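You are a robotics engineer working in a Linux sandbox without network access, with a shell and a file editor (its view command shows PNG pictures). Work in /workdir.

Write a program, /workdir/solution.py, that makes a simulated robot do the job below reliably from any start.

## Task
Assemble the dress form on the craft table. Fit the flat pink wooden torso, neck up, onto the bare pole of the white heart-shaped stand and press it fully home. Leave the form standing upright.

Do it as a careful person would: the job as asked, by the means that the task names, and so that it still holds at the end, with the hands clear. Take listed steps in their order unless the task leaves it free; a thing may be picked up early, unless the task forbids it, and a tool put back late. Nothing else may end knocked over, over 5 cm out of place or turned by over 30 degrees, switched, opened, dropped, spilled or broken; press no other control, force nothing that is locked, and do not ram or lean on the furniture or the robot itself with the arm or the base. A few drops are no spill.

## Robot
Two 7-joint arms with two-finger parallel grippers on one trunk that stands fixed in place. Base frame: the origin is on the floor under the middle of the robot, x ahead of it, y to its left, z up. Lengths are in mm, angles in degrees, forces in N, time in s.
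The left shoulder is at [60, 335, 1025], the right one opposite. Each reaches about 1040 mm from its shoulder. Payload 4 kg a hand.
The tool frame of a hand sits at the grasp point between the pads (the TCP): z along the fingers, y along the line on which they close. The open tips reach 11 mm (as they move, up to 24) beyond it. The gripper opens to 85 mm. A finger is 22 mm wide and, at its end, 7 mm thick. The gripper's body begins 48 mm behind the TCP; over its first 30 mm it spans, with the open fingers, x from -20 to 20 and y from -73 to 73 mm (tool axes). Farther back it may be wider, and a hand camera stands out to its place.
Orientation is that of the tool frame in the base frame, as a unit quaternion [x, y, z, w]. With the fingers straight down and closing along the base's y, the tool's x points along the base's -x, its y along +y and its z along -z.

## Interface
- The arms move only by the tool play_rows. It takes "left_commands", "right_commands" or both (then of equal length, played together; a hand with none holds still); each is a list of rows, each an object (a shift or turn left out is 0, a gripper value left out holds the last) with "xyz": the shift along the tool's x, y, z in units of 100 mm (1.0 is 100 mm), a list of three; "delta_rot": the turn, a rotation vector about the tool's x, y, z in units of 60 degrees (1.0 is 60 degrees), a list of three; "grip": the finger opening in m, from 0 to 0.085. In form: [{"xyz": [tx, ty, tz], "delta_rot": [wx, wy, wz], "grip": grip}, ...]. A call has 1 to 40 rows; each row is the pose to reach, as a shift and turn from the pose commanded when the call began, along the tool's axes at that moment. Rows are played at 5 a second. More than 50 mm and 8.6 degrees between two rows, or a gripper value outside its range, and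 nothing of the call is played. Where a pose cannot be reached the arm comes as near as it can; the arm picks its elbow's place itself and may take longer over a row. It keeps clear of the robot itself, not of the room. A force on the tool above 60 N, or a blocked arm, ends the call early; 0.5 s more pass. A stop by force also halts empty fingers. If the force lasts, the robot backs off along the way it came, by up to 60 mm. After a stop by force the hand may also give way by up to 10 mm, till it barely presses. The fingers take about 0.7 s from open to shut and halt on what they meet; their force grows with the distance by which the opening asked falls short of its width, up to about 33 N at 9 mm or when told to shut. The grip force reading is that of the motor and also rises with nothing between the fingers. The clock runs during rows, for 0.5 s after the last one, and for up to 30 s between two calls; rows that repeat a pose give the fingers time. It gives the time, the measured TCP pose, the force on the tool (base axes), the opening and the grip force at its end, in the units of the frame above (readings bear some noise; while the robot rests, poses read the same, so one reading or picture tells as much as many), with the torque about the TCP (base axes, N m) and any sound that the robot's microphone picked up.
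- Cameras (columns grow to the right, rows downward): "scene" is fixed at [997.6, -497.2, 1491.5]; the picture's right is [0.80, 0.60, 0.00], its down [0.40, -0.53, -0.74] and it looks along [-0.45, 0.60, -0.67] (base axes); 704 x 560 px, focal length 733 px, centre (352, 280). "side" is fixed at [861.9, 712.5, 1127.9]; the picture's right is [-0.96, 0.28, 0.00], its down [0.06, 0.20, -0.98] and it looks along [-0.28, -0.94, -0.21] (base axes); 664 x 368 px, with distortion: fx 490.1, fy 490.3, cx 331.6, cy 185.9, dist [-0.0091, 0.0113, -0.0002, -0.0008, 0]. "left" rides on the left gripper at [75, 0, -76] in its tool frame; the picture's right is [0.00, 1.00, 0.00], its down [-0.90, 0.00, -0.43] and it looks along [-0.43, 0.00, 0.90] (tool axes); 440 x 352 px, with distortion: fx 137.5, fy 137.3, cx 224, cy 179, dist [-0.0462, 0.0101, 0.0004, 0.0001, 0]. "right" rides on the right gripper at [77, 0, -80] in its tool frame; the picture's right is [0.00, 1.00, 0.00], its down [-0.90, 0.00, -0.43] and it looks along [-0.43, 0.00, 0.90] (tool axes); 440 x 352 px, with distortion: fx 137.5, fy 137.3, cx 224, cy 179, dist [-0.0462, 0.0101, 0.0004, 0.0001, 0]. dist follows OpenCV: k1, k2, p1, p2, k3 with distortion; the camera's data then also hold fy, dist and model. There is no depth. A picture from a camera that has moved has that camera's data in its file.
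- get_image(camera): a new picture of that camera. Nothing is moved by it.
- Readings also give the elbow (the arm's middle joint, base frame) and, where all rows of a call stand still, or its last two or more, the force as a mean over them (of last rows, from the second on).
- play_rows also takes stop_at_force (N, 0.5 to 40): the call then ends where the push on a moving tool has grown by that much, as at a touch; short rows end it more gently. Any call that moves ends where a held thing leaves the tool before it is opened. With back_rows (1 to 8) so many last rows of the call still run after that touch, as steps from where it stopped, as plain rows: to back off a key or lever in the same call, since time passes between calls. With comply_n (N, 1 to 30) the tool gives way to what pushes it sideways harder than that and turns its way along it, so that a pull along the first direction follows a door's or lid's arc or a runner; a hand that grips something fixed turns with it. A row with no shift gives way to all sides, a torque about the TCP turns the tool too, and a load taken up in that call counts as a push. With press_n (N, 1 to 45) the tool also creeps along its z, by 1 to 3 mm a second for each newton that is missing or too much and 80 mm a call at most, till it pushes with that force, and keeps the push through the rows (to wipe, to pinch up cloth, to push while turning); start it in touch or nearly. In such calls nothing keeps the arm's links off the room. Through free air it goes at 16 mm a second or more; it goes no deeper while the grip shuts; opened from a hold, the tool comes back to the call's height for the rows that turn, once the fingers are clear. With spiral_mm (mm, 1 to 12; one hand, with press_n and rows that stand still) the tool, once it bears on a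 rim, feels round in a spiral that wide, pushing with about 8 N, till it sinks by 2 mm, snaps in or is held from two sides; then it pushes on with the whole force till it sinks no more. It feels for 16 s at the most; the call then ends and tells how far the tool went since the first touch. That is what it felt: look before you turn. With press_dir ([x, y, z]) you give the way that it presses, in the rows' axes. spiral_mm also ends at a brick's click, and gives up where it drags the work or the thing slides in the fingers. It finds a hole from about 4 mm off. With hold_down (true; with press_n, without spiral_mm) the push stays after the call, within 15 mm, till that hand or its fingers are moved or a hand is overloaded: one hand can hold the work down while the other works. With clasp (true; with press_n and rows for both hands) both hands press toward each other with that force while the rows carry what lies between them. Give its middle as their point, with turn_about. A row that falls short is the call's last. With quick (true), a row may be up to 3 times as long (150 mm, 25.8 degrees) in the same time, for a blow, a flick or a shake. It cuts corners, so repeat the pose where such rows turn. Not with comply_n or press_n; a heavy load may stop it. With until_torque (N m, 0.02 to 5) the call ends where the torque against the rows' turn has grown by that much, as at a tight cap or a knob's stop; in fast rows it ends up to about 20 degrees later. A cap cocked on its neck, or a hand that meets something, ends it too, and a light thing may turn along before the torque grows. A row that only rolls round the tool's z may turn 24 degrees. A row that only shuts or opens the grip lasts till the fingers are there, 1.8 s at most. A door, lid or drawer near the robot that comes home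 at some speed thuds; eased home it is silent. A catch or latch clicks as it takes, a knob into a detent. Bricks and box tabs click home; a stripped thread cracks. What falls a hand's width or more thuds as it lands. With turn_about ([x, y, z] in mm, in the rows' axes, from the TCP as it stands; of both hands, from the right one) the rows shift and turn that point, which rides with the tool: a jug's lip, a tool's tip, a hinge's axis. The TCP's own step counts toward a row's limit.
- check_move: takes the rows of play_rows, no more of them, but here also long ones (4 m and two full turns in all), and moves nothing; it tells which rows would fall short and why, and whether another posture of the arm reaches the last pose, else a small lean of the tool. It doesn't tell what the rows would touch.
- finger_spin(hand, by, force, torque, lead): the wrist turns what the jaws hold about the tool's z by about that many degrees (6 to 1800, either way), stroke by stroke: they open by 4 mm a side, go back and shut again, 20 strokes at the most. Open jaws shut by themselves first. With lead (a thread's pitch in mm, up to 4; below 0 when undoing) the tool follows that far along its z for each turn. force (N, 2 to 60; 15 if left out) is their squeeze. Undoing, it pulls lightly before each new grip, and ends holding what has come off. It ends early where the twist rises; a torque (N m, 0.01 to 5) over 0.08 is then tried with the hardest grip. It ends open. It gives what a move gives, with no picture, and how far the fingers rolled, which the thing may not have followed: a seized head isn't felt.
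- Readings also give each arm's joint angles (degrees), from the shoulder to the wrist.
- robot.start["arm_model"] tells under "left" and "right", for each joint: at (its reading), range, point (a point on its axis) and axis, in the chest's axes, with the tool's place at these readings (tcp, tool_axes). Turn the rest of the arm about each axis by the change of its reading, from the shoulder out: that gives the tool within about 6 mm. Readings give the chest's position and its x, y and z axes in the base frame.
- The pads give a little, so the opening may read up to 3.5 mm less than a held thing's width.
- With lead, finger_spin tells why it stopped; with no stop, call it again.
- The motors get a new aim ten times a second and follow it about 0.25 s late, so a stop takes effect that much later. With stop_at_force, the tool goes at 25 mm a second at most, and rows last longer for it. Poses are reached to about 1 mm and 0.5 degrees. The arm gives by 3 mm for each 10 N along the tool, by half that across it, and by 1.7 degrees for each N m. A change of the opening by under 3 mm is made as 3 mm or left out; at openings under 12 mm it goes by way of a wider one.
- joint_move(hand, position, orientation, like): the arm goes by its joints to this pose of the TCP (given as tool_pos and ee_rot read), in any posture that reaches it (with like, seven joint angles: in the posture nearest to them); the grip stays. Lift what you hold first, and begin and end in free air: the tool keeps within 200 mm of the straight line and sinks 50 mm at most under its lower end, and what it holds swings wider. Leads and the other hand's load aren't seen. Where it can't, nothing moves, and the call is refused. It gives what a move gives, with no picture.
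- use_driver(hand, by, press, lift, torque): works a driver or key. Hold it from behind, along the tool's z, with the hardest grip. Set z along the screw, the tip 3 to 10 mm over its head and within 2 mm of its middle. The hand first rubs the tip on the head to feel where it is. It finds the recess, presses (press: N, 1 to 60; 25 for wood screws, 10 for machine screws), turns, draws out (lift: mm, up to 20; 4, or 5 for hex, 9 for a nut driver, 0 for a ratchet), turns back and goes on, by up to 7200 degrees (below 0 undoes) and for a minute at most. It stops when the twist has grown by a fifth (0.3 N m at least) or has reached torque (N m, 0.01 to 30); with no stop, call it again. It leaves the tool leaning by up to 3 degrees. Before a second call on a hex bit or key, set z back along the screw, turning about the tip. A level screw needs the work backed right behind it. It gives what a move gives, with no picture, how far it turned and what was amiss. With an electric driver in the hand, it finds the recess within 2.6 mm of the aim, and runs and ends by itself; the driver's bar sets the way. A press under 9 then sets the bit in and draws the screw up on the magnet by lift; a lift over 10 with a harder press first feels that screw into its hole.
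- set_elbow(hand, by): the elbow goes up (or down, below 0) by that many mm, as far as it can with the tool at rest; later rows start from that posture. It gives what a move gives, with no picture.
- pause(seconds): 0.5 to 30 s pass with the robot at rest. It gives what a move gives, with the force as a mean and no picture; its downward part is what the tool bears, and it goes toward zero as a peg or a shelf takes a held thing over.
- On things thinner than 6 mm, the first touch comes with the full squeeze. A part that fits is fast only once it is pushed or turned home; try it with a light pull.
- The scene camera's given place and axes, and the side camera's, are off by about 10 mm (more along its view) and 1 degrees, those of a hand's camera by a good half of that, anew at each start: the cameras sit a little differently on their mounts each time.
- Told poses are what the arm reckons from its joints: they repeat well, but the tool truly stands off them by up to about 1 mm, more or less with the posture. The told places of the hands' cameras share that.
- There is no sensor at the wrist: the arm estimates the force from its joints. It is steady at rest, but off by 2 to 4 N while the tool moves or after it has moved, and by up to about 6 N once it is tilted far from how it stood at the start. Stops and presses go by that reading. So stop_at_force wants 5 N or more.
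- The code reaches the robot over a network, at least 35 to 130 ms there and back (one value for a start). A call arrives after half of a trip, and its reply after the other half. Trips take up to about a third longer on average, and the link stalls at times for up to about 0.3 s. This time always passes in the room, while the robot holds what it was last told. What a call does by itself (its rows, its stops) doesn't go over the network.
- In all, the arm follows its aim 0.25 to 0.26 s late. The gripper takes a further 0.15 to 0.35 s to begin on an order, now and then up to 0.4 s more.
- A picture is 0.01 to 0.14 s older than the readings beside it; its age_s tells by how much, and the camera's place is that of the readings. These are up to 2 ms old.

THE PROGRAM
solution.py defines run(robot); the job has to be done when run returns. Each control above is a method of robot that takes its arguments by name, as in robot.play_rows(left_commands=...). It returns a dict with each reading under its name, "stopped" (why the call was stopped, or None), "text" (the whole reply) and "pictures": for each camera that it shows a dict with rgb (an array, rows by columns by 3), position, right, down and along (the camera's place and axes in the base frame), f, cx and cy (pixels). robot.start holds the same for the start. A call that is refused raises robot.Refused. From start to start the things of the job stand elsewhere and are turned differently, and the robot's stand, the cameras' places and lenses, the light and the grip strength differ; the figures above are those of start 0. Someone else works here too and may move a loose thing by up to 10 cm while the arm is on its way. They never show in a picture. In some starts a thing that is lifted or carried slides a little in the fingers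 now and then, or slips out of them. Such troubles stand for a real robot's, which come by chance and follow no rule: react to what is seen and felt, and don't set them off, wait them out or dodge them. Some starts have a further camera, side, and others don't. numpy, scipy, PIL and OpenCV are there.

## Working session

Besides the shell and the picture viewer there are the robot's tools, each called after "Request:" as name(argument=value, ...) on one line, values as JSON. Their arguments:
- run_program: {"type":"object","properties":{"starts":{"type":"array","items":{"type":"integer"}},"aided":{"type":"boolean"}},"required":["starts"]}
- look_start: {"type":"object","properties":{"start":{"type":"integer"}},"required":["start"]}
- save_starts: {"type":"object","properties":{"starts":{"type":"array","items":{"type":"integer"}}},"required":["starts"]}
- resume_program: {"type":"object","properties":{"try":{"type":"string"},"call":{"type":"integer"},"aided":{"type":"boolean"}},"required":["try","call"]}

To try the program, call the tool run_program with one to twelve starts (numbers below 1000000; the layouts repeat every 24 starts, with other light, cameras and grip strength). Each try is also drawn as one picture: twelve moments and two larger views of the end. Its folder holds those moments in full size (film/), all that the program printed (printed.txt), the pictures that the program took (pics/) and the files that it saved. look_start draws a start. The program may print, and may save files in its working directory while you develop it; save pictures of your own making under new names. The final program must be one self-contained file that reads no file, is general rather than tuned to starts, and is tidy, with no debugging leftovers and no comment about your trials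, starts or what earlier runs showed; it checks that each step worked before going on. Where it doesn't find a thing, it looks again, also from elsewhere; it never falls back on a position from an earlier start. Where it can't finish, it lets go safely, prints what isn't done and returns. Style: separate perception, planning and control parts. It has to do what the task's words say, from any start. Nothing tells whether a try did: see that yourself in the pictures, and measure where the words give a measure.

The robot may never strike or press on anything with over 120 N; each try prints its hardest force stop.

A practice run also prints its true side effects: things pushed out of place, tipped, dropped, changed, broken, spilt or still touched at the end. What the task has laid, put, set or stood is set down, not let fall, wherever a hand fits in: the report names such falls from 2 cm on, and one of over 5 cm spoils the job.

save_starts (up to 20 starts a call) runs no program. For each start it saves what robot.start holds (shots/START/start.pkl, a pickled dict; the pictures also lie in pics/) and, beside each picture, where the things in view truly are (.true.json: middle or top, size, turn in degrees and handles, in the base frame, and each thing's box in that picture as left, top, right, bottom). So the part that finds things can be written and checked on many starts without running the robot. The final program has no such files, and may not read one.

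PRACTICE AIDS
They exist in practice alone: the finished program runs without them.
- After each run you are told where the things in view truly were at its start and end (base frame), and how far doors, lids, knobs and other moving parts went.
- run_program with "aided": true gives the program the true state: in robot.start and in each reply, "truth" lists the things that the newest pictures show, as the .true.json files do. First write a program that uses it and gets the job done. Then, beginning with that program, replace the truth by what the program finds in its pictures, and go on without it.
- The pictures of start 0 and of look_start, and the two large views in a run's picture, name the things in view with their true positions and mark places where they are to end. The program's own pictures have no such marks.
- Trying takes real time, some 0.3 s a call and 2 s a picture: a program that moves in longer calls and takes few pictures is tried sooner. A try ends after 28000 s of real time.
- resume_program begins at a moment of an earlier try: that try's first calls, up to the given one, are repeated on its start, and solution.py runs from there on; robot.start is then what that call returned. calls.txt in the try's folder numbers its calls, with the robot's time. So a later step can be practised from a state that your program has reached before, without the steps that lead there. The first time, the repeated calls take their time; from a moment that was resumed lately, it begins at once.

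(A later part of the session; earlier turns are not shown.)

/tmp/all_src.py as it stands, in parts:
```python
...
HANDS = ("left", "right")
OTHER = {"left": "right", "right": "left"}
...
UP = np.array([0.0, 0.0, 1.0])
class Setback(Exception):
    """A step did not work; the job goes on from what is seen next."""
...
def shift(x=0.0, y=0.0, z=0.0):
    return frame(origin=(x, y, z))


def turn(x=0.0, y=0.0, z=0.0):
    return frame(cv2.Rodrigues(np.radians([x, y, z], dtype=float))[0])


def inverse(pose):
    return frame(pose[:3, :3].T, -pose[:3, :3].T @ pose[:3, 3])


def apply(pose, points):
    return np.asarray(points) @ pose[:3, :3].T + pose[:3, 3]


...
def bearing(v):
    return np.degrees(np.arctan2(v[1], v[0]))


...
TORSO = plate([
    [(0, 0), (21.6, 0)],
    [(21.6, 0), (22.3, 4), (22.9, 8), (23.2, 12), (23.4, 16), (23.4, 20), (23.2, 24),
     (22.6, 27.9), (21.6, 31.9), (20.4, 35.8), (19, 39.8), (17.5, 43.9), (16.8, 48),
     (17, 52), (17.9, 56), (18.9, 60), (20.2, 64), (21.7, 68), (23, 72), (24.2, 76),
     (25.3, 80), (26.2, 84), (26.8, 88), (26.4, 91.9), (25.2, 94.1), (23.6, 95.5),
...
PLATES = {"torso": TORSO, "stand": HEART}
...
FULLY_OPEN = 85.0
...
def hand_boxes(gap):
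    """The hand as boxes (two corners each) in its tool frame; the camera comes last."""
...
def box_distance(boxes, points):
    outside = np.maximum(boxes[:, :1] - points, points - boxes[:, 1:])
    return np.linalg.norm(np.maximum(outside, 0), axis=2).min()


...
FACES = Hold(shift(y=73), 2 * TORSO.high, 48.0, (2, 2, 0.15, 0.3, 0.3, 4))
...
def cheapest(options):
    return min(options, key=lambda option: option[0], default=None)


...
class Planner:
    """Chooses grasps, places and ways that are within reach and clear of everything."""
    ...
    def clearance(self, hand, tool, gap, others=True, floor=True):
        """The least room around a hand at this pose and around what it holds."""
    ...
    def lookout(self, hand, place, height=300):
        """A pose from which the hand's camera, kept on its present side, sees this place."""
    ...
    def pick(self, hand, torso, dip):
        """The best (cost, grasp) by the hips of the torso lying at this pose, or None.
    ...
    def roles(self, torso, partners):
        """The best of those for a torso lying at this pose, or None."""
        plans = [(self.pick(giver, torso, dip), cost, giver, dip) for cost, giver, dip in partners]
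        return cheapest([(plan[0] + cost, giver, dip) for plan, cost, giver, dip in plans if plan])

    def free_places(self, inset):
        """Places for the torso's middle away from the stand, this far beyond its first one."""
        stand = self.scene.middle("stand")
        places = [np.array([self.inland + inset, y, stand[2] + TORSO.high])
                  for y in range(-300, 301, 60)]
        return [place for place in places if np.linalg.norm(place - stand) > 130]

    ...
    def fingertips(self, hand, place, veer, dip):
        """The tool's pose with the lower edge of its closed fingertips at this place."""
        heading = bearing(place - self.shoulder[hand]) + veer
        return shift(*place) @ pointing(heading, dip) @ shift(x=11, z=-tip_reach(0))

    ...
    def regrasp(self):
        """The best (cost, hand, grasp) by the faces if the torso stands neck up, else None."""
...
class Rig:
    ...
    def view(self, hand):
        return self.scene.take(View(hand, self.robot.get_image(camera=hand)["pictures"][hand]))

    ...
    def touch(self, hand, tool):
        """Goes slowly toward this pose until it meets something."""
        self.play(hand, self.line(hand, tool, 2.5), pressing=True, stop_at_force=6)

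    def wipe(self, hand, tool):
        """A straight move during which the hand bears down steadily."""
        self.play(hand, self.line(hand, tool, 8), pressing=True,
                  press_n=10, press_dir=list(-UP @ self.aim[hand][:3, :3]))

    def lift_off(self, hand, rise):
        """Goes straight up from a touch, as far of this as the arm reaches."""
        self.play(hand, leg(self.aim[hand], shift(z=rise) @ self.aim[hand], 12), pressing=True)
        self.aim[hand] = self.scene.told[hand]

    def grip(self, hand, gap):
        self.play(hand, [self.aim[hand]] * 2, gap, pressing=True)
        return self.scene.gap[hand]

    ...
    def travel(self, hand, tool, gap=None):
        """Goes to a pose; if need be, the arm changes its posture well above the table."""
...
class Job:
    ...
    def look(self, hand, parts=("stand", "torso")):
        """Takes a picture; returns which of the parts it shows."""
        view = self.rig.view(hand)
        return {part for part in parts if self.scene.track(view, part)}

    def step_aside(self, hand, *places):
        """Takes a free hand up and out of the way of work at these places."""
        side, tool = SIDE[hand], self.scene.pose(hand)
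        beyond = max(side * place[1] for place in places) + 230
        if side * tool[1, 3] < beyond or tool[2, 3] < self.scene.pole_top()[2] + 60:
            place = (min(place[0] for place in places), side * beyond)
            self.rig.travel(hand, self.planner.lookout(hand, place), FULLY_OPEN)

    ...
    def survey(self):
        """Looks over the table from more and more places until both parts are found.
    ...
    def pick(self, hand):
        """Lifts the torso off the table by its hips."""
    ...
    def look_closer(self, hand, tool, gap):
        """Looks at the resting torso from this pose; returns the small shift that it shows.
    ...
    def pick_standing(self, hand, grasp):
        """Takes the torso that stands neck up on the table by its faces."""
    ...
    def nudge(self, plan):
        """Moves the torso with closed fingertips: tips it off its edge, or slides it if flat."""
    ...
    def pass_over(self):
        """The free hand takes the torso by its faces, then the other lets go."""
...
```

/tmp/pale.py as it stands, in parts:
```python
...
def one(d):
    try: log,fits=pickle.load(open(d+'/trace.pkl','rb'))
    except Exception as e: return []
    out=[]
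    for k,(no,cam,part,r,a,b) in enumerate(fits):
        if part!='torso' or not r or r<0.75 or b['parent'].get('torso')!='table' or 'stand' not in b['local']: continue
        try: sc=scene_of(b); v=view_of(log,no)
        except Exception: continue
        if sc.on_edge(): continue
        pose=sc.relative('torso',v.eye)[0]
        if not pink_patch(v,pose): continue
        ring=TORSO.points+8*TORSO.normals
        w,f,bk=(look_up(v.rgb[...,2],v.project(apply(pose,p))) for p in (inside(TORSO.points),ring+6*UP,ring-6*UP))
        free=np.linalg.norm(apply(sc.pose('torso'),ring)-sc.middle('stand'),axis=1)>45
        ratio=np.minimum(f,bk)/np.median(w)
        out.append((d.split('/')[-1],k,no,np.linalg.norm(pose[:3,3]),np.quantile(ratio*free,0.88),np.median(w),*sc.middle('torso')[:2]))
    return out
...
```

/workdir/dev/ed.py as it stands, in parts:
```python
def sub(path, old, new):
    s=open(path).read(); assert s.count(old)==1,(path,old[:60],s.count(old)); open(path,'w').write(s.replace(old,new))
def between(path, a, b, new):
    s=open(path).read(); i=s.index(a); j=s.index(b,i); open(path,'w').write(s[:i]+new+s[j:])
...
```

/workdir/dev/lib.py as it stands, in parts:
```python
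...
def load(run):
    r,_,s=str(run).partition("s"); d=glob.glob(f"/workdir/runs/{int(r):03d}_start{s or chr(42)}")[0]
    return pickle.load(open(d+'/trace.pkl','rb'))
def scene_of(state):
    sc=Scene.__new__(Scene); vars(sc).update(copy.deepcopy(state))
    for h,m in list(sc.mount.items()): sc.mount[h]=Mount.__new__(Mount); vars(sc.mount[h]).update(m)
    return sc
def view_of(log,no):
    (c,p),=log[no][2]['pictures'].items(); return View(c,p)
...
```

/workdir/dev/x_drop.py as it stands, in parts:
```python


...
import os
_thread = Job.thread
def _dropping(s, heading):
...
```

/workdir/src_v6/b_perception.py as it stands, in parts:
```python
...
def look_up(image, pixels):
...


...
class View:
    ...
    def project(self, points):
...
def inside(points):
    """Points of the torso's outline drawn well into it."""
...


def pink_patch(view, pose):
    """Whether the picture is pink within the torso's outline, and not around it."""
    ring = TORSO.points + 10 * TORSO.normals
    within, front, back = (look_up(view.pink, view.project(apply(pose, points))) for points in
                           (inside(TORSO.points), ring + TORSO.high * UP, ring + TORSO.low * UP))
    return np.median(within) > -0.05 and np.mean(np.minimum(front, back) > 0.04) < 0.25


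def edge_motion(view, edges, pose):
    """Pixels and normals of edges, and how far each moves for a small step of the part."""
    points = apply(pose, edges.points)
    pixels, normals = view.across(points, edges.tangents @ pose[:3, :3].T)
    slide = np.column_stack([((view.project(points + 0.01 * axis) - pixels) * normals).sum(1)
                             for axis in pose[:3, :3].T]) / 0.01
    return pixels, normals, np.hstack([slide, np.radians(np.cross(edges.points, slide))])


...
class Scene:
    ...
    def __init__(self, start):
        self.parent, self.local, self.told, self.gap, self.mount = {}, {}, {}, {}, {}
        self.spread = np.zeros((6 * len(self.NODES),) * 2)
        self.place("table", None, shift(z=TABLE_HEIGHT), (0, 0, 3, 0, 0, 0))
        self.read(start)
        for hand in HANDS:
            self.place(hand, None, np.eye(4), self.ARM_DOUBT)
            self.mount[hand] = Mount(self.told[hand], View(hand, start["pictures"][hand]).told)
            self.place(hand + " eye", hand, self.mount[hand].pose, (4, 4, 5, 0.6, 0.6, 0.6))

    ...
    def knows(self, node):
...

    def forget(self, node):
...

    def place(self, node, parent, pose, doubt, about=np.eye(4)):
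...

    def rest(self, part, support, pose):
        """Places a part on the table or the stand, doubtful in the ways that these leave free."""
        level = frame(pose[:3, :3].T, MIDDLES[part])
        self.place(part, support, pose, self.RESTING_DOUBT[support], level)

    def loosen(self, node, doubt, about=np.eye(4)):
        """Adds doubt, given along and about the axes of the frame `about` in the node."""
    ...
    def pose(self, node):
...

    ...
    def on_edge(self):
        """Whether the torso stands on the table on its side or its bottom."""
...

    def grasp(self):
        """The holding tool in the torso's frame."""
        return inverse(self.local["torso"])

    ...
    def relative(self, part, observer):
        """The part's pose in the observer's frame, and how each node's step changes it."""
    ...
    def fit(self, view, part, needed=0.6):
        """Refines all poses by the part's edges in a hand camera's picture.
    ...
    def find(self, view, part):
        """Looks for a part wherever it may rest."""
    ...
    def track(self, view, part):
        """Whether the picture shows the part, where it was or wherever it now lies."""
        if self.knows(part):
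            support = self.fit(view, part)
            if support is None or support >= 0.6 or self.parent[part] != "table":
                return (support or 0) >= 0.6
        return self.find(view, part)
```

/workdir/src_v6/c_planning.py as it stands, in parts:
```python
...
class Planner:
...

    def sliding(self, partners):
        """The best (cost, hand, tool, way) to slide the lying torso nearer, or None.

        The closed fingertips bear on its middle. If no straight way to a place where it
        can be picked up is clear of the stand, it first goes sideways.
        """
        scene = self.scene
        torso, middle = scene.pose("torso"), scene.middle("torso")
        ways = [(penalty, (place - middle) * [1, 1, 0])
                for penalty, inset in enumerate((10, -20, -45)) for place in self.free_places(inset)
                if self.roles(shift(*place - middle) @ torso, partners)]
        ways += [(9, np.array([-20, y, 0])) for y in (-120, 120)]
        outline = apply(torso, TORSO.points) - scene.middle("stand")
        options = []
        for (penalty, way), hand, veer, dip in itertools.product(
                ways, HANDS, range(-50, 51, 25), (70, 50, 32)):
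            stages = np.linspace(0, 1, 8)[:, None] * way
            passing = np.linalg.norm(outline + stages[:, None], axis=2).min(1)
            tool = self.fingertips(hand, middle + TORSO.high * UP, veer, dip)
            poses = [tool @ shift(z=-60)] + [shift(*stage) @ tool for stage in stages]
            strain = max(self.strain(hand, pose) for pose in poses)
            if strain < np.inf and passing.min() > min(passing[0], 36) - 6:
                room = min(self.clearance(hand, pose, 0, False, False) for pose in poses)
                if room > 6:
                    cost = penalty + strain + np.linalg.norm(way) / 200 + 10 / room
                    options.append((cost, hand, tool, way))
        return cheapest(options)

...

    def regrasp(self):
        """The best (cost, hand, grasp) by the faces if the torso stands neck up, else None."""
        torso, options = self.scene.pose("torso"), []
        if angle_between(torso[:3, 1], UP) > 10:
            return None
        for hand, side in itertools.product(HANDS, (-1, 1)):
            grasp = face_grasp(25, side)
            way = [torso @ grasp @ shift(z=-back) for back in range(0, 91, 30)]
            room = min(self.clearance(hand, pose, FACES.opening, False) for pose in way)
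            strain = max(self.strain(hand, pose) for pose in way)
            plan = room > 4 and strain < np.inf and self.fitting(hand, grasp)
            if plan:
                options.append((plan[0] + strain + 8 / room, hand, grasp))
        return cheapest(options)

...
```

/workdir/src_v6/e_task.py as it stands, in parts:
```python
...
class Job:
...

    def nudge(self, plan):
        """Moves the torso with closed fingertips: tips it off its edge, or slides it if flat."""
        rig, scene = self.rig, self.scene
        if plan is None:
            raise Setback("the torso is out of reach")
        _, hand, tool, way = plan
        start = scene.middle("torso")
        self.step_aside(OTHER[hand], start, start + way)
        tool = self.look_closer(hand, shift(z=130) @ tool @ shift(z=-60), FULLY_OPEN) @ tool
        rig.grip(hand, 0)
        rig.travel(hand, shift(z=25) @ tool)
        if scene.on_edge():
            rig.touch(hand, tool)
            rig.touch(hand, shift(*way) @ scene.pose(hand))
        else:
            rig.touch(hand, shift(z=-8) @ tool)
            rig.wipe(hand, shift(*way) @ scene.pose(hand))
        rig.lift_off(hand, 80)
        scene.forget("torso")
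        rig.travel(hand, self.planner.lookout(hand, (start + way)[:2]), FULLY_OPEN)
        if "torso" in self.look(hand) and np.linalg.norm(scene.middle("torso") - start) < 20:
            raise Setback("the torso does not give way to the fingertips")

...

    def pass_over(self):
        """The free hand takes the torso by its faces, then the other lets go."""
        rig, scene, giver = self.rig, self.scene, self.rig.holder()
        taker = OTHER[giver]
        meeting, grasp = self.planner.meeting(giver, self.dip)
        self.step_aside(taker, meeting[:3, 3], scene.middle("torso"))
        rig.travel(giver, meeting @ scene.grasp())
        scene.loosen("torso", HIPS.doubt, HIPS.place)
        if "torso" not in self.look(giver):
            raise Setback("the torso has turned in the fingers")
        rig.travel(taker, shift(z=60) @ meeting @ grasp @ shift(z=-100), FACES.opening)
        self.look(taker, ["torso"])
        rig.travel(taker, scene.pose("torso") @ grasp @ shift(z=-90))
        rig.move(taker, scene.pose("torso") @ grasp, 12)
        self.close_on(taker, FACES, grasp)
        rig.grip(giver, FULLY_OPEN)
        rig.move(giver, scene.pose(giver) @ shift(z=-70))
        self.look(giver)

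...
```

View /tmp/a.png

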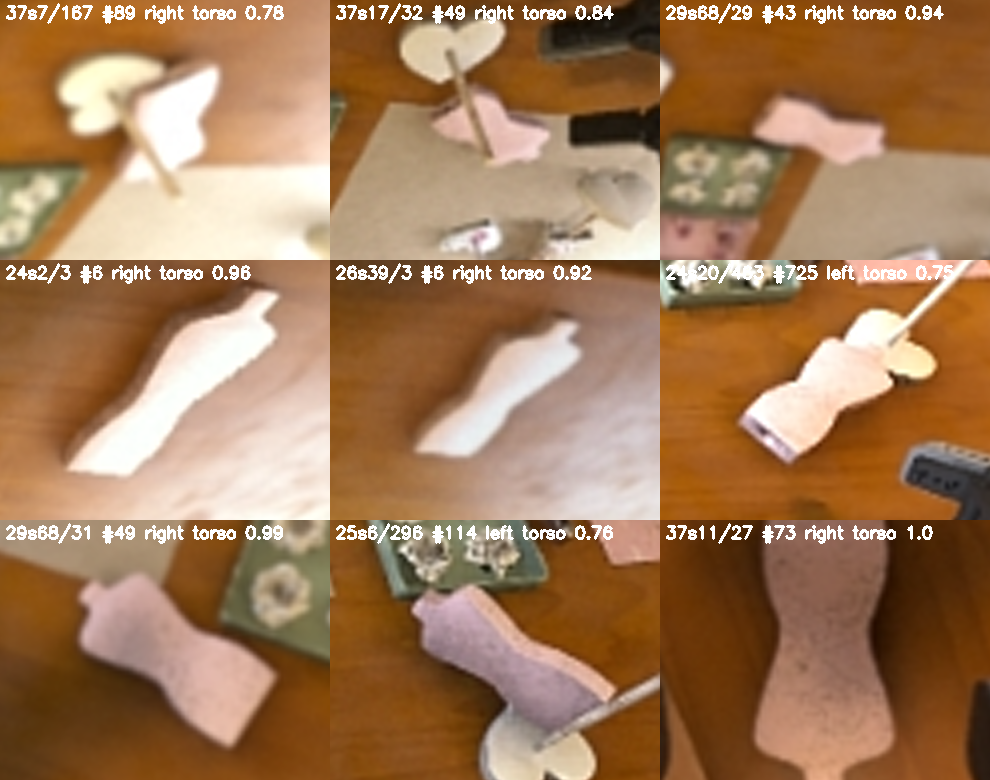

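```bash
cd /workdir/dev && sed -i 's/ring=TORSO.points+8\*/ring=TORSO.points+6*/; s/np.quantile(ratio\*free,0.88)/np.mean(ratio*free>0.5)/' /tmp/pale.py && python /tmp/pale.py | head -24; for r in 024_start20 025_start6; do echo == $r; grep -nE "Setback|EXPERIMENT|The dress|Not done|>> (put_back|release|nudge|slide)" ../runs/$r/trace.txt ../runs/$r/printed.txt 2>/dev/null | cut -d: -f2- | head -30; done
```

```text
723 [0.   0.02 0.06 0.42]
037_start17 34 52 [452.63   0.59 174.5  950.72  85.14]
037_start17 32 49 [469.08   0.56 181.5  951.24  84.94]
024_start2 3 6 [477.03   0.49 223.5  770.89 129.95]
025_start2 3 6 [477.27   0.49 224.5  770.97 129.7 ]
034_start2 3 6 [478.05   0.47 225.5  771.03 129.6 ]
026_start39 3 6 [508.27   0.45 198.   823.18 134.75]
029_start60 3 6 [488.23   0.42 226.5  770.54 134.34]
029_start69 3 6 [477.35   0.42 238.   779.73 124.69]
026_start23 3 6 [522.85   0.4  204.5  775.48 182.65]
037_start17 36 55 [313.89   0.37 169.   951.42  84.91]
024_start20 3 6 [476.05   0.34 225.   768.86 133.36]
025_start20 3 6 [475.9    0.33 228.   769.03 133.51]
029_start66 3 6 [487.29   0.32 198.   775.39 129.94]
031_start1000 3 6 [510.53   0.29 197.5  761.63 182.32]
037_start7 3 6 [452.2    0.23 203.5  767.63  81.36]
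037_start7 167 89 [478.47   0.22 236.5  941.04 -61.77]
037_start17 39 64 [338.74   0.2  126.5  733.96 120.44]
035_start7 3 6 [453.27   0.19 202.   767.95  80.64]
029_start68 29 43 [445.68   0.18 173.   956.82 -25.89]
037_start17 41 67 [327.26   0.18 125.   733.74 120.71]
024_start1 3 6 [535.64   0.17 222.5  826.07 178.96]
025_start6 296 114 [ 438.53    0.17  154.    928.06 -104.4 ]
029_start62 3 6 [498.69   0.16 197.5  828.82 131.68]
== 024_start20
74:Setback: EXPERIMENT drop (0, 45, 0)
80:Setback: the torso slipped out of the fingers
113:>> slide_nearer [] t73.0
153:>> slide_nearer [] t101.0
178:>> slide_nearer [] t122.7
203:>> slide_nearer [] t143.3
228:>> slide_nearer [] t164.4
253:>> slide_nearer [] t185.6
278:>> slide_nearer [] t206.4
303:>> slide_nearer [] t227.5
342:>> slide_nearer [] t248.4
367:>> slide_nearer [] t271.2
392:>> slide_nearer [] t291.7
417:>> slide_nearer [] t312.2
442:>> slide_nearer [] t333.1
467:>> slide_nearer [] t353.9
492:>> slide_nearer [] t375.0
517:>> slide_nearer [] t395.6
542:>> slide_nearer [] t416.3
581:>> slide_nearer [] t436.8
606:>> slide_nearer [] t458.2
631:>> slide_nearer [] t479.6
656:>> slide_nearer [] t500.6
681:>> slide_nearer [] t521.7
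706:>> slide_nearer [] t542.6
731:>> slide_nearer [] t563.3
756:>> slide_nearer [] t583.7
781:>> slide_nearer [] t604.8
806:>> slide_nearer [] t625.4
831:>> slide_nearer [] t646.0
== 025_start6
75:Setback: the stand is not where it was
97:Setback: EXPERIMENT drop (0, 0, -18)
103:Setback: the torso slipped out of the fingers
259:Setback: cannot find the torso
405:Setback: cannot find the torso
472:>> slide_nearer [] t144.3
475:Setback: the torso is out of reach
480:Not done: the torso is not pressed home on the stand's pole.
1:Setback: the stand is not where it was
2:Setback: EXPERIMENT drop (0, 0, -18)
3:Setback: the torso slipped out of the fingers
4:Setback: cannot find the torso
5:Setback: cannot find the torso
6:Setback: the torso is out of reach
7:Not done: the torso is not pressed home on the stand's pole. misses 0
```

```bash
cd /workdir/dev && cat > /tmp/e.py <<'E'
import sys; sys.path.insert(0,'/workdir/dev')
from ed import *
between(B,'def pink_patch(','def edge_motion(','''def in_and_around(view, image, pose, margin):
    """The image's level within the torso's outline, and its levels this far outside it."""
    ring = TORSO.points + margin * TORSO.normals
    within, front, back = (look_up(image, view.project(apply(pose, points))) for points in
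                           (inside(TORSO.points), ring + TORSO.high * UP, ring + TORSO.low * UP))
    return np.median(within), np.minimum(front, back)


def pink_patch(view, pose):
    """Whether the picture is pink within the torso's outline, and not around it."""
    within, around = in_and_around(view, view.pink, pose, 10)
    return within > -0.05 and np.mean(around > 0.04) < 0.25


def wood_around(view, pose):
    """Whether the torso has bare wood around it, which has far less blue than paper."""
    within, around = in_and_around(view, view.rgb[..., 2], pose, 6)
    return np.mean(around > 0.45 * within) < 0.27


''')
sub(B,'''        self.spread = np.zeros((6 * len(self.NODES),) * 2)
''','''        self.spread = np.zeros((6 * len(self.NODES),) * 2)
        self.on_wood = False        # whether the torso was seen on bare wood where it now is
''')
sub(B,'''        self.place(part, support, pose, self.RESTING_DOUBT[support], level)
''','''        self.place(part, support, pose, self.RESTING_DOUBT[support], level)
        self.on_wood &= part != "torso"
''')
sub(B,'''    def grasp(self):
''','''    def on_base(self):
        """Whether the lying torso's outline crosses that of the stand's base."""
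        torso, heart = (apply(self.pose(part), PLATES[part].points)[:, :2] for part in PLATES)
        return np.linalg.norm(torso[:, None] - heart, axis=2).min() < 2

    def grasp(self):
''')
between(B,'''        if self.knows(part):
            support = self.fit(view, part)''','''        return self.find(view, part)
''','''        support = self.fit(view, part) if self.knows(part) else 0
        seen = (support or 0) >= 0.6
        if not seen and support is not None and self.parent.get(part, "table") == "table":
            seen = self.find(view, part)
        if seen and part == "torso":
            self.on_wood |= wood_around(view, self.relative(part, view.eye)[0])
''')
sub(B,'''        return self.find(view, part)
''','''        return seen
''')
between(C,'    def sliding(self, partners):','    def regrasp(self):','''    def slides(self, partners):
        """The spot on which to bear on the lying torso, and the ways (cost, way) to go.

        It goes to where it can be picked up, or else sideways past the stand. Off the
        stand's base it is drawn outward by its far end, which leaves the stand behind.
        """
        scene = self.scene
        torso, middle, stand = scene.pose("torso"), scene.middle("torso"), scene.middle("stand")
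        if scene.on_base():
            end = max(apply(torso, [(0, y, TORSO.high) for y in (15, 88)]),
                      key=lambda end: np.linalg.norm(end - stand))
            ways = [apply(turn(z=bearing(end - stand) + veer), [60, 0, 0]) for veer in (-45, 0, 45)]
            insets = [middle[0] + way[0] - self.inland for way in ways]
            return end, [(inset / 30, way) for inset, way in zip(insets, ways) if inset > -45]
        ways = [(cost, (place - middle) * [1, 1, 0])
                for cost, inset in enumerate((10, -20, -45)) for place in self.free_places(inset)
                if self.roles(shift(*place - middle) @ torso, partners)]
        return middle + TORSO.high * UP, ways + [(9, np.array([-20, y, 0])) for y in (-120, 120)]

    def sliding(self, partners):
        """The best (cost, hand, tool, way) for closed fingertips on the torso's face, or None."""
        outline = apply(self.scene.pose("torso"), TORSO.points) - self.scene.middle("stand")
        spot, ways = self.slides(partners)
        options = []
        for (cost, way), hand, veer, dip in itertools.product(
                ways, HANDS, range(-50, 51, 25), (70, 50, 32)):
            stages = np.linspace(0, 1, 8)[:, None] * way
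            passing = np.linalg.norm(outline + stages[:, None], axis=2).min(1)
            tool = self.fingertips(hand, spot, veer, dip)
            poses = [tool @ shift(z=-60)] + [shift(*stage) @ tool for stage in stages]
            strain = max(self.strain(hand, pose) for pose in poses)
            if strain < np.inf and passing.min() > min(passing[0], 36) - 6:
                room = min(self.clearance(hand, pose, 0, False, False) for pose in poses)
                if room > 6:
                    cost += strain + np.linalg.norm(way) / 200 + 10 / room
                    options.append((cost, hand, tool, way))
        return cheapest(options)

    def pushes(self):
        """Level pushes on the torso: where each starts, its way, and the outline after it.

        Standing on an edge, it is tipped over by its chest; lying, it is pushed by its wall.
        """
        torso, middle = self.scene.pose("torso"), self.scene.middle("torso")
        outline, chest = apply(torso, TORSO.points), (torso @ FACES.place)[:3, 3] + 8 * UP
        height = outline[:, 2:] - self.scene.pose("table")[2, 3]
        for x, y, z in (torso[:3, :3].T, -torso[:3, :3].T):
            if self.scene.on_edge():
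                yield chest - 45 * z, 60 * z, outline + height * (z - UP) + TORSO.high * z
                continue
            for (ahead, wall), lead in itertools.product(((x, 18), (y, 56)), (15, 28)):
                yield middle - (wall + lead) * ahead - UP, (lead + 70) * ahead, outline + 70 * ahead

    def pushing(self):
        """The best (cost, hand, tool, way) for closed fingertips beside the torso, or None."""
        outline, stand = apply(self.scene.pose("torso"), TORSO.points), self.scene.middle("stand")
        options = []
        for (start, way, lying), hand, veer, dip in itertools.product(
                self.pushes(), HANDS, range(-50, 51, 25), (70, 50, 32)):
            tool, inset = self.fingertips(hand, start, veer, dip), lying[:, 0].mean() - self.inland
            poses = [shift(*stage) @ tool for stage in (25 * UP, 0 * way, way / 2, way)]
            strain = max(self.strain(hand, pose) for pose in poses)
            if strain < np.inf and inset > -45 and np.linalg.norm(lying - stand, axis=1).min() > 30:
                room = min(box_distance(hand_boxes(0), apply(inverse(tool), outline)) - TORSO.high,
                           *(self.clearance(hand, pose, 0, False) for pose in poses))
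                if room > 4:
                    options.append((strain + abs(inset) / 30 + 10 / room, hand, tool, way))
        return cheapest(options)

''')
between(T,'    def nudge(self, plan):','    def pass_over(self):','''    def nudge(self, plan, bear_down):
        """Moves the torso with closed fingertips, which bear down on it or push it from aside."""
        rig, scene = self.rig, self.scene
        if plan is None:
            raise Setback("the torso is out of reach")
        _, hand, tool, way = plan
        start = scene.middle("torso")
        self.step_aside(OTHER[hand], start, start + way)
        tool = self.look_closer(hand, shift(z=130) @ tool @ shift(z=-60), FULLY_OPEN) @ tool
        rig.grip(hand, 0)
        rig.travel(hand, shift(z=25) @ tool)
        rig.touch(hand, shift(z=-8) @ tool if bear_down else tool)
        if bear_down:
            rig.wipe(hand, shift(*way) @ scene.pose(hand))
        elif scene.pose(hand)[2, 3] < tool[2, 3] + 3:
            rig.touch(hand, shift(*way) @ scene.pose(hand))
        rig.lift_off(hand, 80)
        scene.forget("torso")
        rig.travel(hand, self.planner.lookout(hand, (start + way)[:2]), FULLY_OPEN)
        if "torso" in self.look(hand) and np.linalg.norm(scene.middle("torso") - start) < 20:
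            raise Setback("the torso does not give way to the fingertips")

    def fetch(self):
        """Finds both parts and picks the torso up, or nudges it to where that can be done.

        Paper under it would come along if the fingertips bore down.
        """
        scene, planner = self.scene, self.planner
        self.survey()
        if scene.parent["torso"] == "stand":
            return
        planner.inland = planner.inland or scene.middle("torso")[0]
        partners = planner.partners()
        if not partners:
            raise Setback("the stand is out of reach")
        standing = scene.on_edge()
        plan = planner.regrasp() if standing else planner.roles(scene.pose("torso"), partners)
        if plan and standing:
            self.pick_standing(*plan[1:])
        elif plan:
            _, giver, self.dip = plan
            self.pick(giver)
        elif not standing and (scene.on_wood or scene.on_base()):
            self.nudge(planner.sliding(partners), bear_down=True)
        else:
            self.nudge(planner.pushing(), bear_down=False)

''')
E
python /tmp/e.py && sed -n '/def track/,$p' ../src/b_perception.py && grep -n toppling *.py; ./build.sh x_drop.py; awk 'length>100' ../src/*.py
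cat > /tmp/p.py <<'E'
import sys; sys.path.insert(0,'/workdir/dev')
from lib import *
for run,k in (('37s17',34),('37s7',167),('37s13',-1),('37s4',-1),('29s68',29),('25s6',296)):
    log,fits=load(run)
    if k<0: k=[i for i,f in enumerate(fits) if f[2]=='torso' and f[3] and f[3]>=0.6][-1]
    sc=scene_of(fits[k][5]); v=view_of(log,fits[k][0]); p=Planner(log[0][2],sc)
    p.inland=[scene_of(f[5]).middle('torso')[0] for f in fits if f[2]=='torso' and f[3] and f[3]>.75][0]
    print(run,sc.middle('torso'),sc.middle('stand'),'edge',sc.on_edge(),'base',sc.on_base(),'wood',wood_around(v,sc.relative('torso',v.eye)[0]))
    for name,pl in (('slide',None if sc.on_edge() else p.sliding(p.partners())),('push',p.pushing())):
        print('   ',name,pl and (round(pl[0],1),pl[1],pl[2][:3,3],pl[2][:3,2],pl[3]))
E
python /tmp/p.py
```

```text
    def track(self, view, part):
        """Whether the picture shows the part, where it was or wherever it now lies."""
        support = self.fit(view, part) if self.knows(part) else 0
        seen = (support or 0) >= 0.6
        if not seen and support is not None and self.parent.get(part, "table") == "table":
            seen = self.find(view, part)
        if seen and part == "torso":
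            self.on_wood |= wood_around(view, self.relative(part, view.eye)[0])
        return seen


1701 solution.py
37s17 [950.72  85.14 766.57] [870.82   6.12 760.67] edge False base False wood False
    slide (np.float64(1.7), 'left', array([936.67,  89.09, 794.66]), array([ 0.82, -0.23, -0.53]), array([-226.34,   34.86,    0.  ]))
    push (np.float64(8.3), 'left', array([977.37,  67.72, 787.66]), array([ 0.81, -0.24, -0.53]), array([-86.62,  45.83,  -0.01]))
37s7 [941.04 -61.77 766.95] [ 905.57 -123.93  761.06] edge False base True wood False
    slide (np.float64(7.3), 'left', array([955.51, -41.2 , 795.04]), array([ 0.78, -0.33, -0.53]), array([-5.82, 59.72,  0.  ]))
    push (np.float64(10.6), 'left', array([854.1 , -94.37, 788.06]), array([ 0.75, -0.4 , -0.53]), array([86.46, 46.14, -0.02]))
37s13 [814.3   32.76 766.49] [785.18  26.85 759.67] edge False base True wood True
    slide (np.float64(5.1), 'right', array([827.04,  -0.72, 794.58]), array([ 0.56,  0.64, -0.53]), array([ 27.39, -53.38,   0.  ]))
    push None
37s4 [979.3  -24.11 785.37] [920.13 -33.58 760.14] edge True base True wood False
    slide None
    push None
29s68 [956.82 -25.89 765.8 ] [ 910.95 -189.32  759.76] edge False base False wood True
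    slide (np.float64(1.4), 'right', array([943.01, -30.62, 793.89]), array([ 0.8 ,  0.27, -0.53]), array([-173.43,   25.89,   -0.  ]))
    push (np.float64(6.9), 'right', array([986.9 , -43.62, 786.89]), array([ 0.81,  0.25, -0.53]), array([-93.76,  28.5 ,   0.01]))
25s6 [ 928.06 -104.4   766.66] [ 859.47 -105.56  760.63] edge False base True wood False
    slide None
    push None
```

Request:
run_program(starts=[17,7,13,41,31,37,28,6], aided=true)

```text
start 17: the program ran to its end; ended at 120 s after 98 calls; force stops 0; side effects: none; picture: runs/038_start17/film.png
truly, at the start (base frame, mm): heart-shaped stand middle [873.0, 5.0, 812.0], turned 103.0 degrees
truly, at the end (base frame, mm): heart-shaped stand middle [872.0, 7.0, 812.0], turned 101.0 degrees; white paper rose middle [955.0, -129.0, 772.0], turned -127.0 degrees; white paper rose middle [956.0, -81.0, 772.0], turned 135.0 degrees
truly, parts that move: glue gun trigger turns from 0 (shut) to 20 (open) degrees: -0 at the start, -0 to -0 on the way, -0 at the end; glue stick in the gun slides from 0 (shut) to 52 (open) mm: 0 at the start, 0 to 0 on the way, 0 at the end; glue gun switch slides from 0 (shut) to 7 (open) mm: -0 at the start, -0 to -0 on the way, -0 at the end; heat tool switch slides from 0 (shut) to 7 (open) mm: 0 at the start, 0 to 0 on the way, 0 at the end
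Setback: EXPERIMENT drop [  2. -31.   0.]
Setback: the torso slipped out of the fingers
Setback: the torso is out of reach
Setback: the torso is out of reach
Setback: the torso is out of reach
Setback: the torso is out of reach
Setback: the torso is out of reach
Not done: the torso is not pressed home on the stand's pole. misses 0

start 7: the program ran to its end; ended at 217 s after 147 calls; force stops 0; side effects: none; picture: runs/038_start7/film.png
truly, at the start (base frame, mm): heart-shaped stand middle [918.0, -176.0, 812.0], turned -139.0 degrees
truly, at the end (base frame, mm): heart-shaped stand middle [921.0, -176.0, 812.0], turned -140.0 degrees; pink torso middle [922.0, -177.0, 909.0], turned -140.0 degrees; white paper rose middle [1006.0, -131.0, 772.0], turned 135.0 degrees; white paper rose middle [1005.0, -179.0, 772.0], turned -127.0 degrees; green rose tray middle [1030.0, -155.0, 767.0], turned -90.0 degrees; white paper rose middle [1055.0, -131.0, 772.0], turned -171.0 degrees; white paper rose middle [1054.0, -179.0, 772.0], turned -9.0 degrees; small craft tongs middle [1082.0, -230.0, 766.0], turned 0.0 degrees; pink paper rose middle [1130.0, -130.0, 772.0], turned 18.0 degrees; pink paper rose middle [1130.0, -180.0, 772.0], turned -136.0 degrees; pink rose tray middle [1155.0, -155.0, 767.0], turned -90.0 degrees; pink paper rose middle [1179.0, -131.0, 772.0], turned -88.0 degrees; glue gun switch middle [1144.0, -330.0, 859.0], slid to -0.0 (shut 0.0, open 7.0); glue gun middle [1102.0, -330.0, 809.0], turned 180.0 degrees; silicone mat middle [1095.0, -330.0, 761.0], turned -90.0 degrees; glue gun trigger middle [1122.0, -330.0, 795.0], turned to -0.0 degrees (shut 0.0, open 20.0)
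truly, parts that move: glue gun switch slides from 0 (shut) to 7 (open) mm: -0 at the start, -0 to -0 on the way, -0 at the end; glue gun trigger turns from 0 (shut) to 20 (open) degrees: -0 at the start, -0 to -0 on the way, -0 at the end; glue stick in the gun slides from 0 (shut) to 52 (open) mm: 0 at the start, 0 to 0 on the way, 0 at the end
Setback: EXPERIMENT drop [-17.  36.   0.]
Setback: the torso slipped out of the fingers
The dress form is assembled. misses 0

start 13: the program ran to its end; ended at 123 s after 84 calls; force stops 0; side effects: none; picture: runs/038_start13/film.png
truly, at the start (base frame, mm): heart-shaped stand middle [782.0, 27.0, 812.0], turned -98.0 degrees; pink torso middle [723.0, 130.0, 766.0], turned -90.0 degrees
truly, at the end (base frame, mm): heart-shaped stand middle [782.0, 27.0, 812.0], turned -98.0 degrees; pink torso middle [679.0, 18.0, 766.0], turned -48.0 degrees; white paper rose middle [955.0, -129.0, 772.0], turned -127.0 degrees; white paper rose middle [956.0, -81.0, 772.0], turned 135.0 degrees
truly, parts that move: glue gun trigger turns from 0 (shut) to 20 (open) degrees: -0 at the start, -0 to -0 on the way, -0 at the end; glue gun switch slides from 0 (shut) to 7 (open) mm: -0 at the start, -0 to -0 on the way, -0 at the end
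Setback: EXPERIMENT drop [ 4. 32.  0.]
Setback: the torso slipped out of the fingers
Setback: the left arm finds no way
Setback: the left arm finds no way
Setback: the left arm finds no way
Setback: the left arm finds no way
Not done: the torso is not pressed home on the stand's pole. misses 0

start 41: the program ran to its end; ended at 250 s after 181 calls; force stops 0; side effects: none; picture: runs/038_start41/film.png
truly, at the start (base frame, mm): heart-shaped stand middle [873.0, 5.0, 812.0], turned 103.0 degrees
truly, at the end (base frame, mm): heart-shaped stand middle [870.0, 2.0, 812.0], turned 105.0 degrees; pink torso middle [867.0, 2.0, 909.0], turned 43.0 degrees; white paper rose middle [956.0, -81.0, 772.0], turned 135.0 degrees; white paper rose middle [1005.0, -80.0, 772.0], turned -171.0 degrees; white paper rose middle [955.0, -129.0, 772.0], turned -127.0 degrees; green rose tray middle [980.0, -105.0, 767.0], turned -90.0 degrees; pearl-trimmed dress form middle [1100.0, 163.0, 872.0], turned -110.0 degrees; white paper rose middle [1004.0, -129.0, 772.0], turned -9.0 degrees; pink paper rose middle [1080.0, -80.0, 772.0], turned 18.0 degrees; small craft tongs middle [1032.0, -180.0, 766.0], turned 0.0 degrees; peach-rose dress form middle [1096.0, 256.0, 779.0], turned -97.0 degrees; pink paper rose middle [1080.0, -130.0, 772.0], turned -136.0 degrees; kraft paper sheet middle [1128.0, 238.0, 761.0], its own corners [[972.0, 513.0, 760.0], [870.0, 35.0, 760.0], [1282.0, -52.0, 760.0], [1384.0, 424.0, 760.0]], 100% lying open; pink rose tray middle [1105.0, -105.0, 767.0], turned -90.0 degrees; pink paper rose middle [1129.0, -81.0, 772.0], turned -88.0 degrees; glue gun middle [1052.0, -280.0, 809.0], turned 180.0 degrees
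truly, parts that move: glue gun trigger turns from 0 (shut) to 20 (open) degrees: -0 at the start, -0 to -0 on the way, -0 at the end; glue gun switch slides from 0 (shut) to 7 (open) mm: -0 at the start, -0 to -0 on the way, -0 at the end
Setback: EXPERIMENT drop [11. 24.  0.]
Setback: the torso slipped out of the fingers
The dress form is assembled. misses 0

start 31: the program ran to its end; ended at 191 s after 137 calls; force stops 0; side effects: none; picture: runs/038_start31/film.png
truly, at the start (base frame, mm): heart-shaped stand middle [918.0, -176.0, 812.0], turned -139.0 degrees
truly, at the end (base frame, mm): heart-shaped stand middle [918.0, -175.0, 812.0], turned -140.0 degrees; pink torso middle [920.0, -177.0, 909.0], turned 139.0 degrees; white paper rose middle [1005.0, -179.0, 772.0], turned -127.0 degrees; white paper rose middle [1006.0, -131.0, 772.0], turned 135.0 degrees; green rose tray middle [1030.0, -155.0, 767.0], turned -90.0 degrees; white paper rose middle [1054.0, -179.0, 772.0], turned -9.0 degrees; small craft tongs middle [1082.0, -230.0, 766.0], turned 0.0 degrees; white paper rose middle [1055.0, -130.0, 772.0], turned -171.0 degrees; silicone mat middle [1095.0, -330.0, 761.0], turned -90.0 degrees; glue gun middle [1102.0, -330.0, 809.0], turned 180.0 degrees; glue gun switch middle [1144.0, -330.0, 859.0], slid to -0.0 (shut 0.0, open 7.0); pink paper rose middle [1130.0, -180.0, 772.0], turned -136.0 degrees; pink paper rose middle [1130.0, -130.0, 772.0], turned 18.0 degrees; glue stick in the gun middle [1180.0, -330.0, 851.0], slid to 0.0 (shut 0.0, open 52.0); pink rose tray middle [1155.0, -155.0, 767.0], turned -90.0 degrees; heat tool middle [1132.0, -465.0, 785.0], turned 180.0 degrees
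truly, parts that move: glue stick in the gun slides from 0 (shut) to 52 (open) mm: 0 at the start, 0 to 0 on the way, 0 at the end; glue gun switch slides from 0 (shut) to 7 (open) mm: -0 at the start, -0 to -0 on the way, -0 at the end; glue gun trigger turns from 0 (shut) to 20 (open) degrees: -0 at the start, -0 to -0 on the way, -0 at the end
Setback: EXPERIMENT drop [  7. -39.   0.]
Setback: the torso slipped out of the fingers
The dress form is assembled. misses 2

start 37: the program ran to its end; ended at 171 s after 126 calls; force stops 0; side effects: none; picture: runs/038_start37/film.png
truly, at the start (base frame, mm): heart-shaped stand middle [782.0, 27.0, 812.0], turned -98.0 degrees
truly, at the end (base frame, mm): heart-shaped stand middle [781.0, 26.0, 812.0], turned -99.0 degrees; pink torso middle [784.0, 26.0, 909.0], turned 46.0 degrees; white paper rose middle [956.0, -81.0, 772.0], turned 135.0 degrees; white paper rose middle [955.0, -129.0, 772.0], turned -127.0 degrees; green rose tray middle [980.0, -105.0, 767.0], turned -90.0 degrees; white paper rose middle [1005.0, -80.0, 772.0], turned -171.0 degrees; white paper rose middle [1004.0, -129.0, 772.0], turned -9.0 degrees; small craft tongs middle [1032.0, -180.0, 766.0], turned 0.0 degrees; pearl-trimmed dress form middle [1133.0, 161.0, 872.0], turned -102.0 degrees; pink paper rose middle [1080.0, -80.0, 772.0], turned 18.0 degrees
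truly, parts that move: glue gun switch slides from 0 (shut) to 7 (open) mm: -0 at the start, -0 to -0 on the way, -0 at the end; glue gun trigger turns from 0 (shut) to 20 (open) degrees: -0 at the start, -0 to -0 on the way, -0 at the end
Setback: EXPERIMENT drop [-10.  15.   0.]
Setback: the torso slipped out of the fingers
The dress form is assembled. misses 0

start 28: the program ran to its end; ended at 129 s after 101 calls; force stops 0; side effects: none; picture: runs/038_start28/film.png
truly, at the start (base frame, mm): heart-shaped stand middle [934.0, -27.0, 812.0], turned -124.0 degrees
truly, at the end (base frame, mm): heart-shaped stand middle [933.0, -28.0, 812.0], turned -124.0 degrees; pink torso middle [935.0, -29.0, 909.0], turned -141.0 degrees; white paper rose middle [1056.0, -81.0, 772.0], turned 135.0 degrees; white paper rose middle [1055.0, -129.0, 772.0], turned -127.0 degrees; green rose tray middle [1080.0, -105.0, 767.0], turned -90.0 degrees; white paper rose middle [1105.0, -81.0, 772.0], turned -171.0 degrees; white paper rose middle [1104.0, -129.0, 772.0], turned -9.0 degrees; pink paper rose middle [1180.0, -80.0, 772.0], turned 18.0 degrees; small craft tongs middle [1132.0, -180.0, 766.0], turned 0.0 degrees; pearl-trimmed dress form middle [1233.0, 161.0, 872.0], turned -102.0 degrees; pink paper rose middle [1180.0, -130.0, 772.0], turned -136.0 degrees; pink rose tray middle [1205.0, -105.0, 767.0], turned -90.0 degrees; pink paper rose middle [1229.0, -81.0, 772.0], turned -88.0 degrees; peach-rose dress form middle [1211.0, 249.0, 779.0], turned -83.0 degrees; glue gun switch middle [1194.0, -280.0, 859.0], slid to -0.0 (shut 0.0, open 7.0); glue gun middle [1152.0, -280.0, 809.0], turned 180.0 degrees
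truly, parts that move: glue gun trigger turns from 0 (shut) to 20 (open) degrees: -0 at the start, -0 to -0 on the way, -0 at the end; glue gun switch slides from 0 (shut) to 7 (open) mm: -0 at the start, -0 to -0 on the way, -0 at the end
Setback: EXPERIMENT drop [ 2. 35.  0.]
Setback: the torso slipped out of the fingers
The dress form is assembled. misses 2

start 6: the program ran to its end; ended at 148 s after 108 calls; force stops 0; side effects: none; picture: runs/038_start6/film.png
truly, at the start (base frame, mm): heart-shaped stand middle [814.0, -28.0, 812.0], turned 94.0 degrees
truly, at the end (base frame, mm): heart-shaped stand middle [813.0, -27.0, 812.0], turned 94.0 degrees; pink torso middle [810.0, -27.0, 909.0], turned -46.0 degrees; white paper rose middle [1005.0, -129.0, 772.0], turned -127.0 degrees; white paper rose middle [1006.0, -81.0, 772.0], turned 135.0 degrees; green rose tray middle [1030.0, -105.0, 767.0], turned -90.0 degrees; white paper rose middle [1054.0, -129.0, 772.0], turned -9.0 degrees; white paper rose middle [1055.0, -81.0, 772.0], turned -171.0 degrees; small craft tongs middle [1082.0, -180.0, 766.0], turned 0.0 degrees; pink paper rose middle [1130.0, -130.0, 772.0], turned -136.0 degrees; pink paper rose middle [1130.0, -80.0, 772.0], turned 18.0 degrees; silicone mat middle [1095.0, -280.0, 761.0], turned -90.0 degrees; glue gun middle [1102.0, -280.0, 809.0], turned 180.0 degrees; glue gun trigger middle [1122.0, -280.0, 795.0], turned to -0.0 degrees (shut 0.0, open 20.0); pink rose tray middle [1155.0, -105.0, 767.0], turned -90.0 degrees
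truly, parts that move: glue gun trigger turns from 0 (shut) to 20 (open) degrees: -0 at the start, -0 to -0 on the way, -0 at the end; glue stick in the gun slides from 0 (shut) to 52 (open) mm: 0 at the start, 0 to 0 on the way, 0 at the end; glue gun switch slides from 0 (shut) to 7 (open) mm: -0 at the start, -0 to -0 on the way, -0 at the end
Setback: EXPERIMENT drop [-24. -14.   0.]
Setback: the torso slipped out of the fingers
The dress form is assembled. misses 0
```

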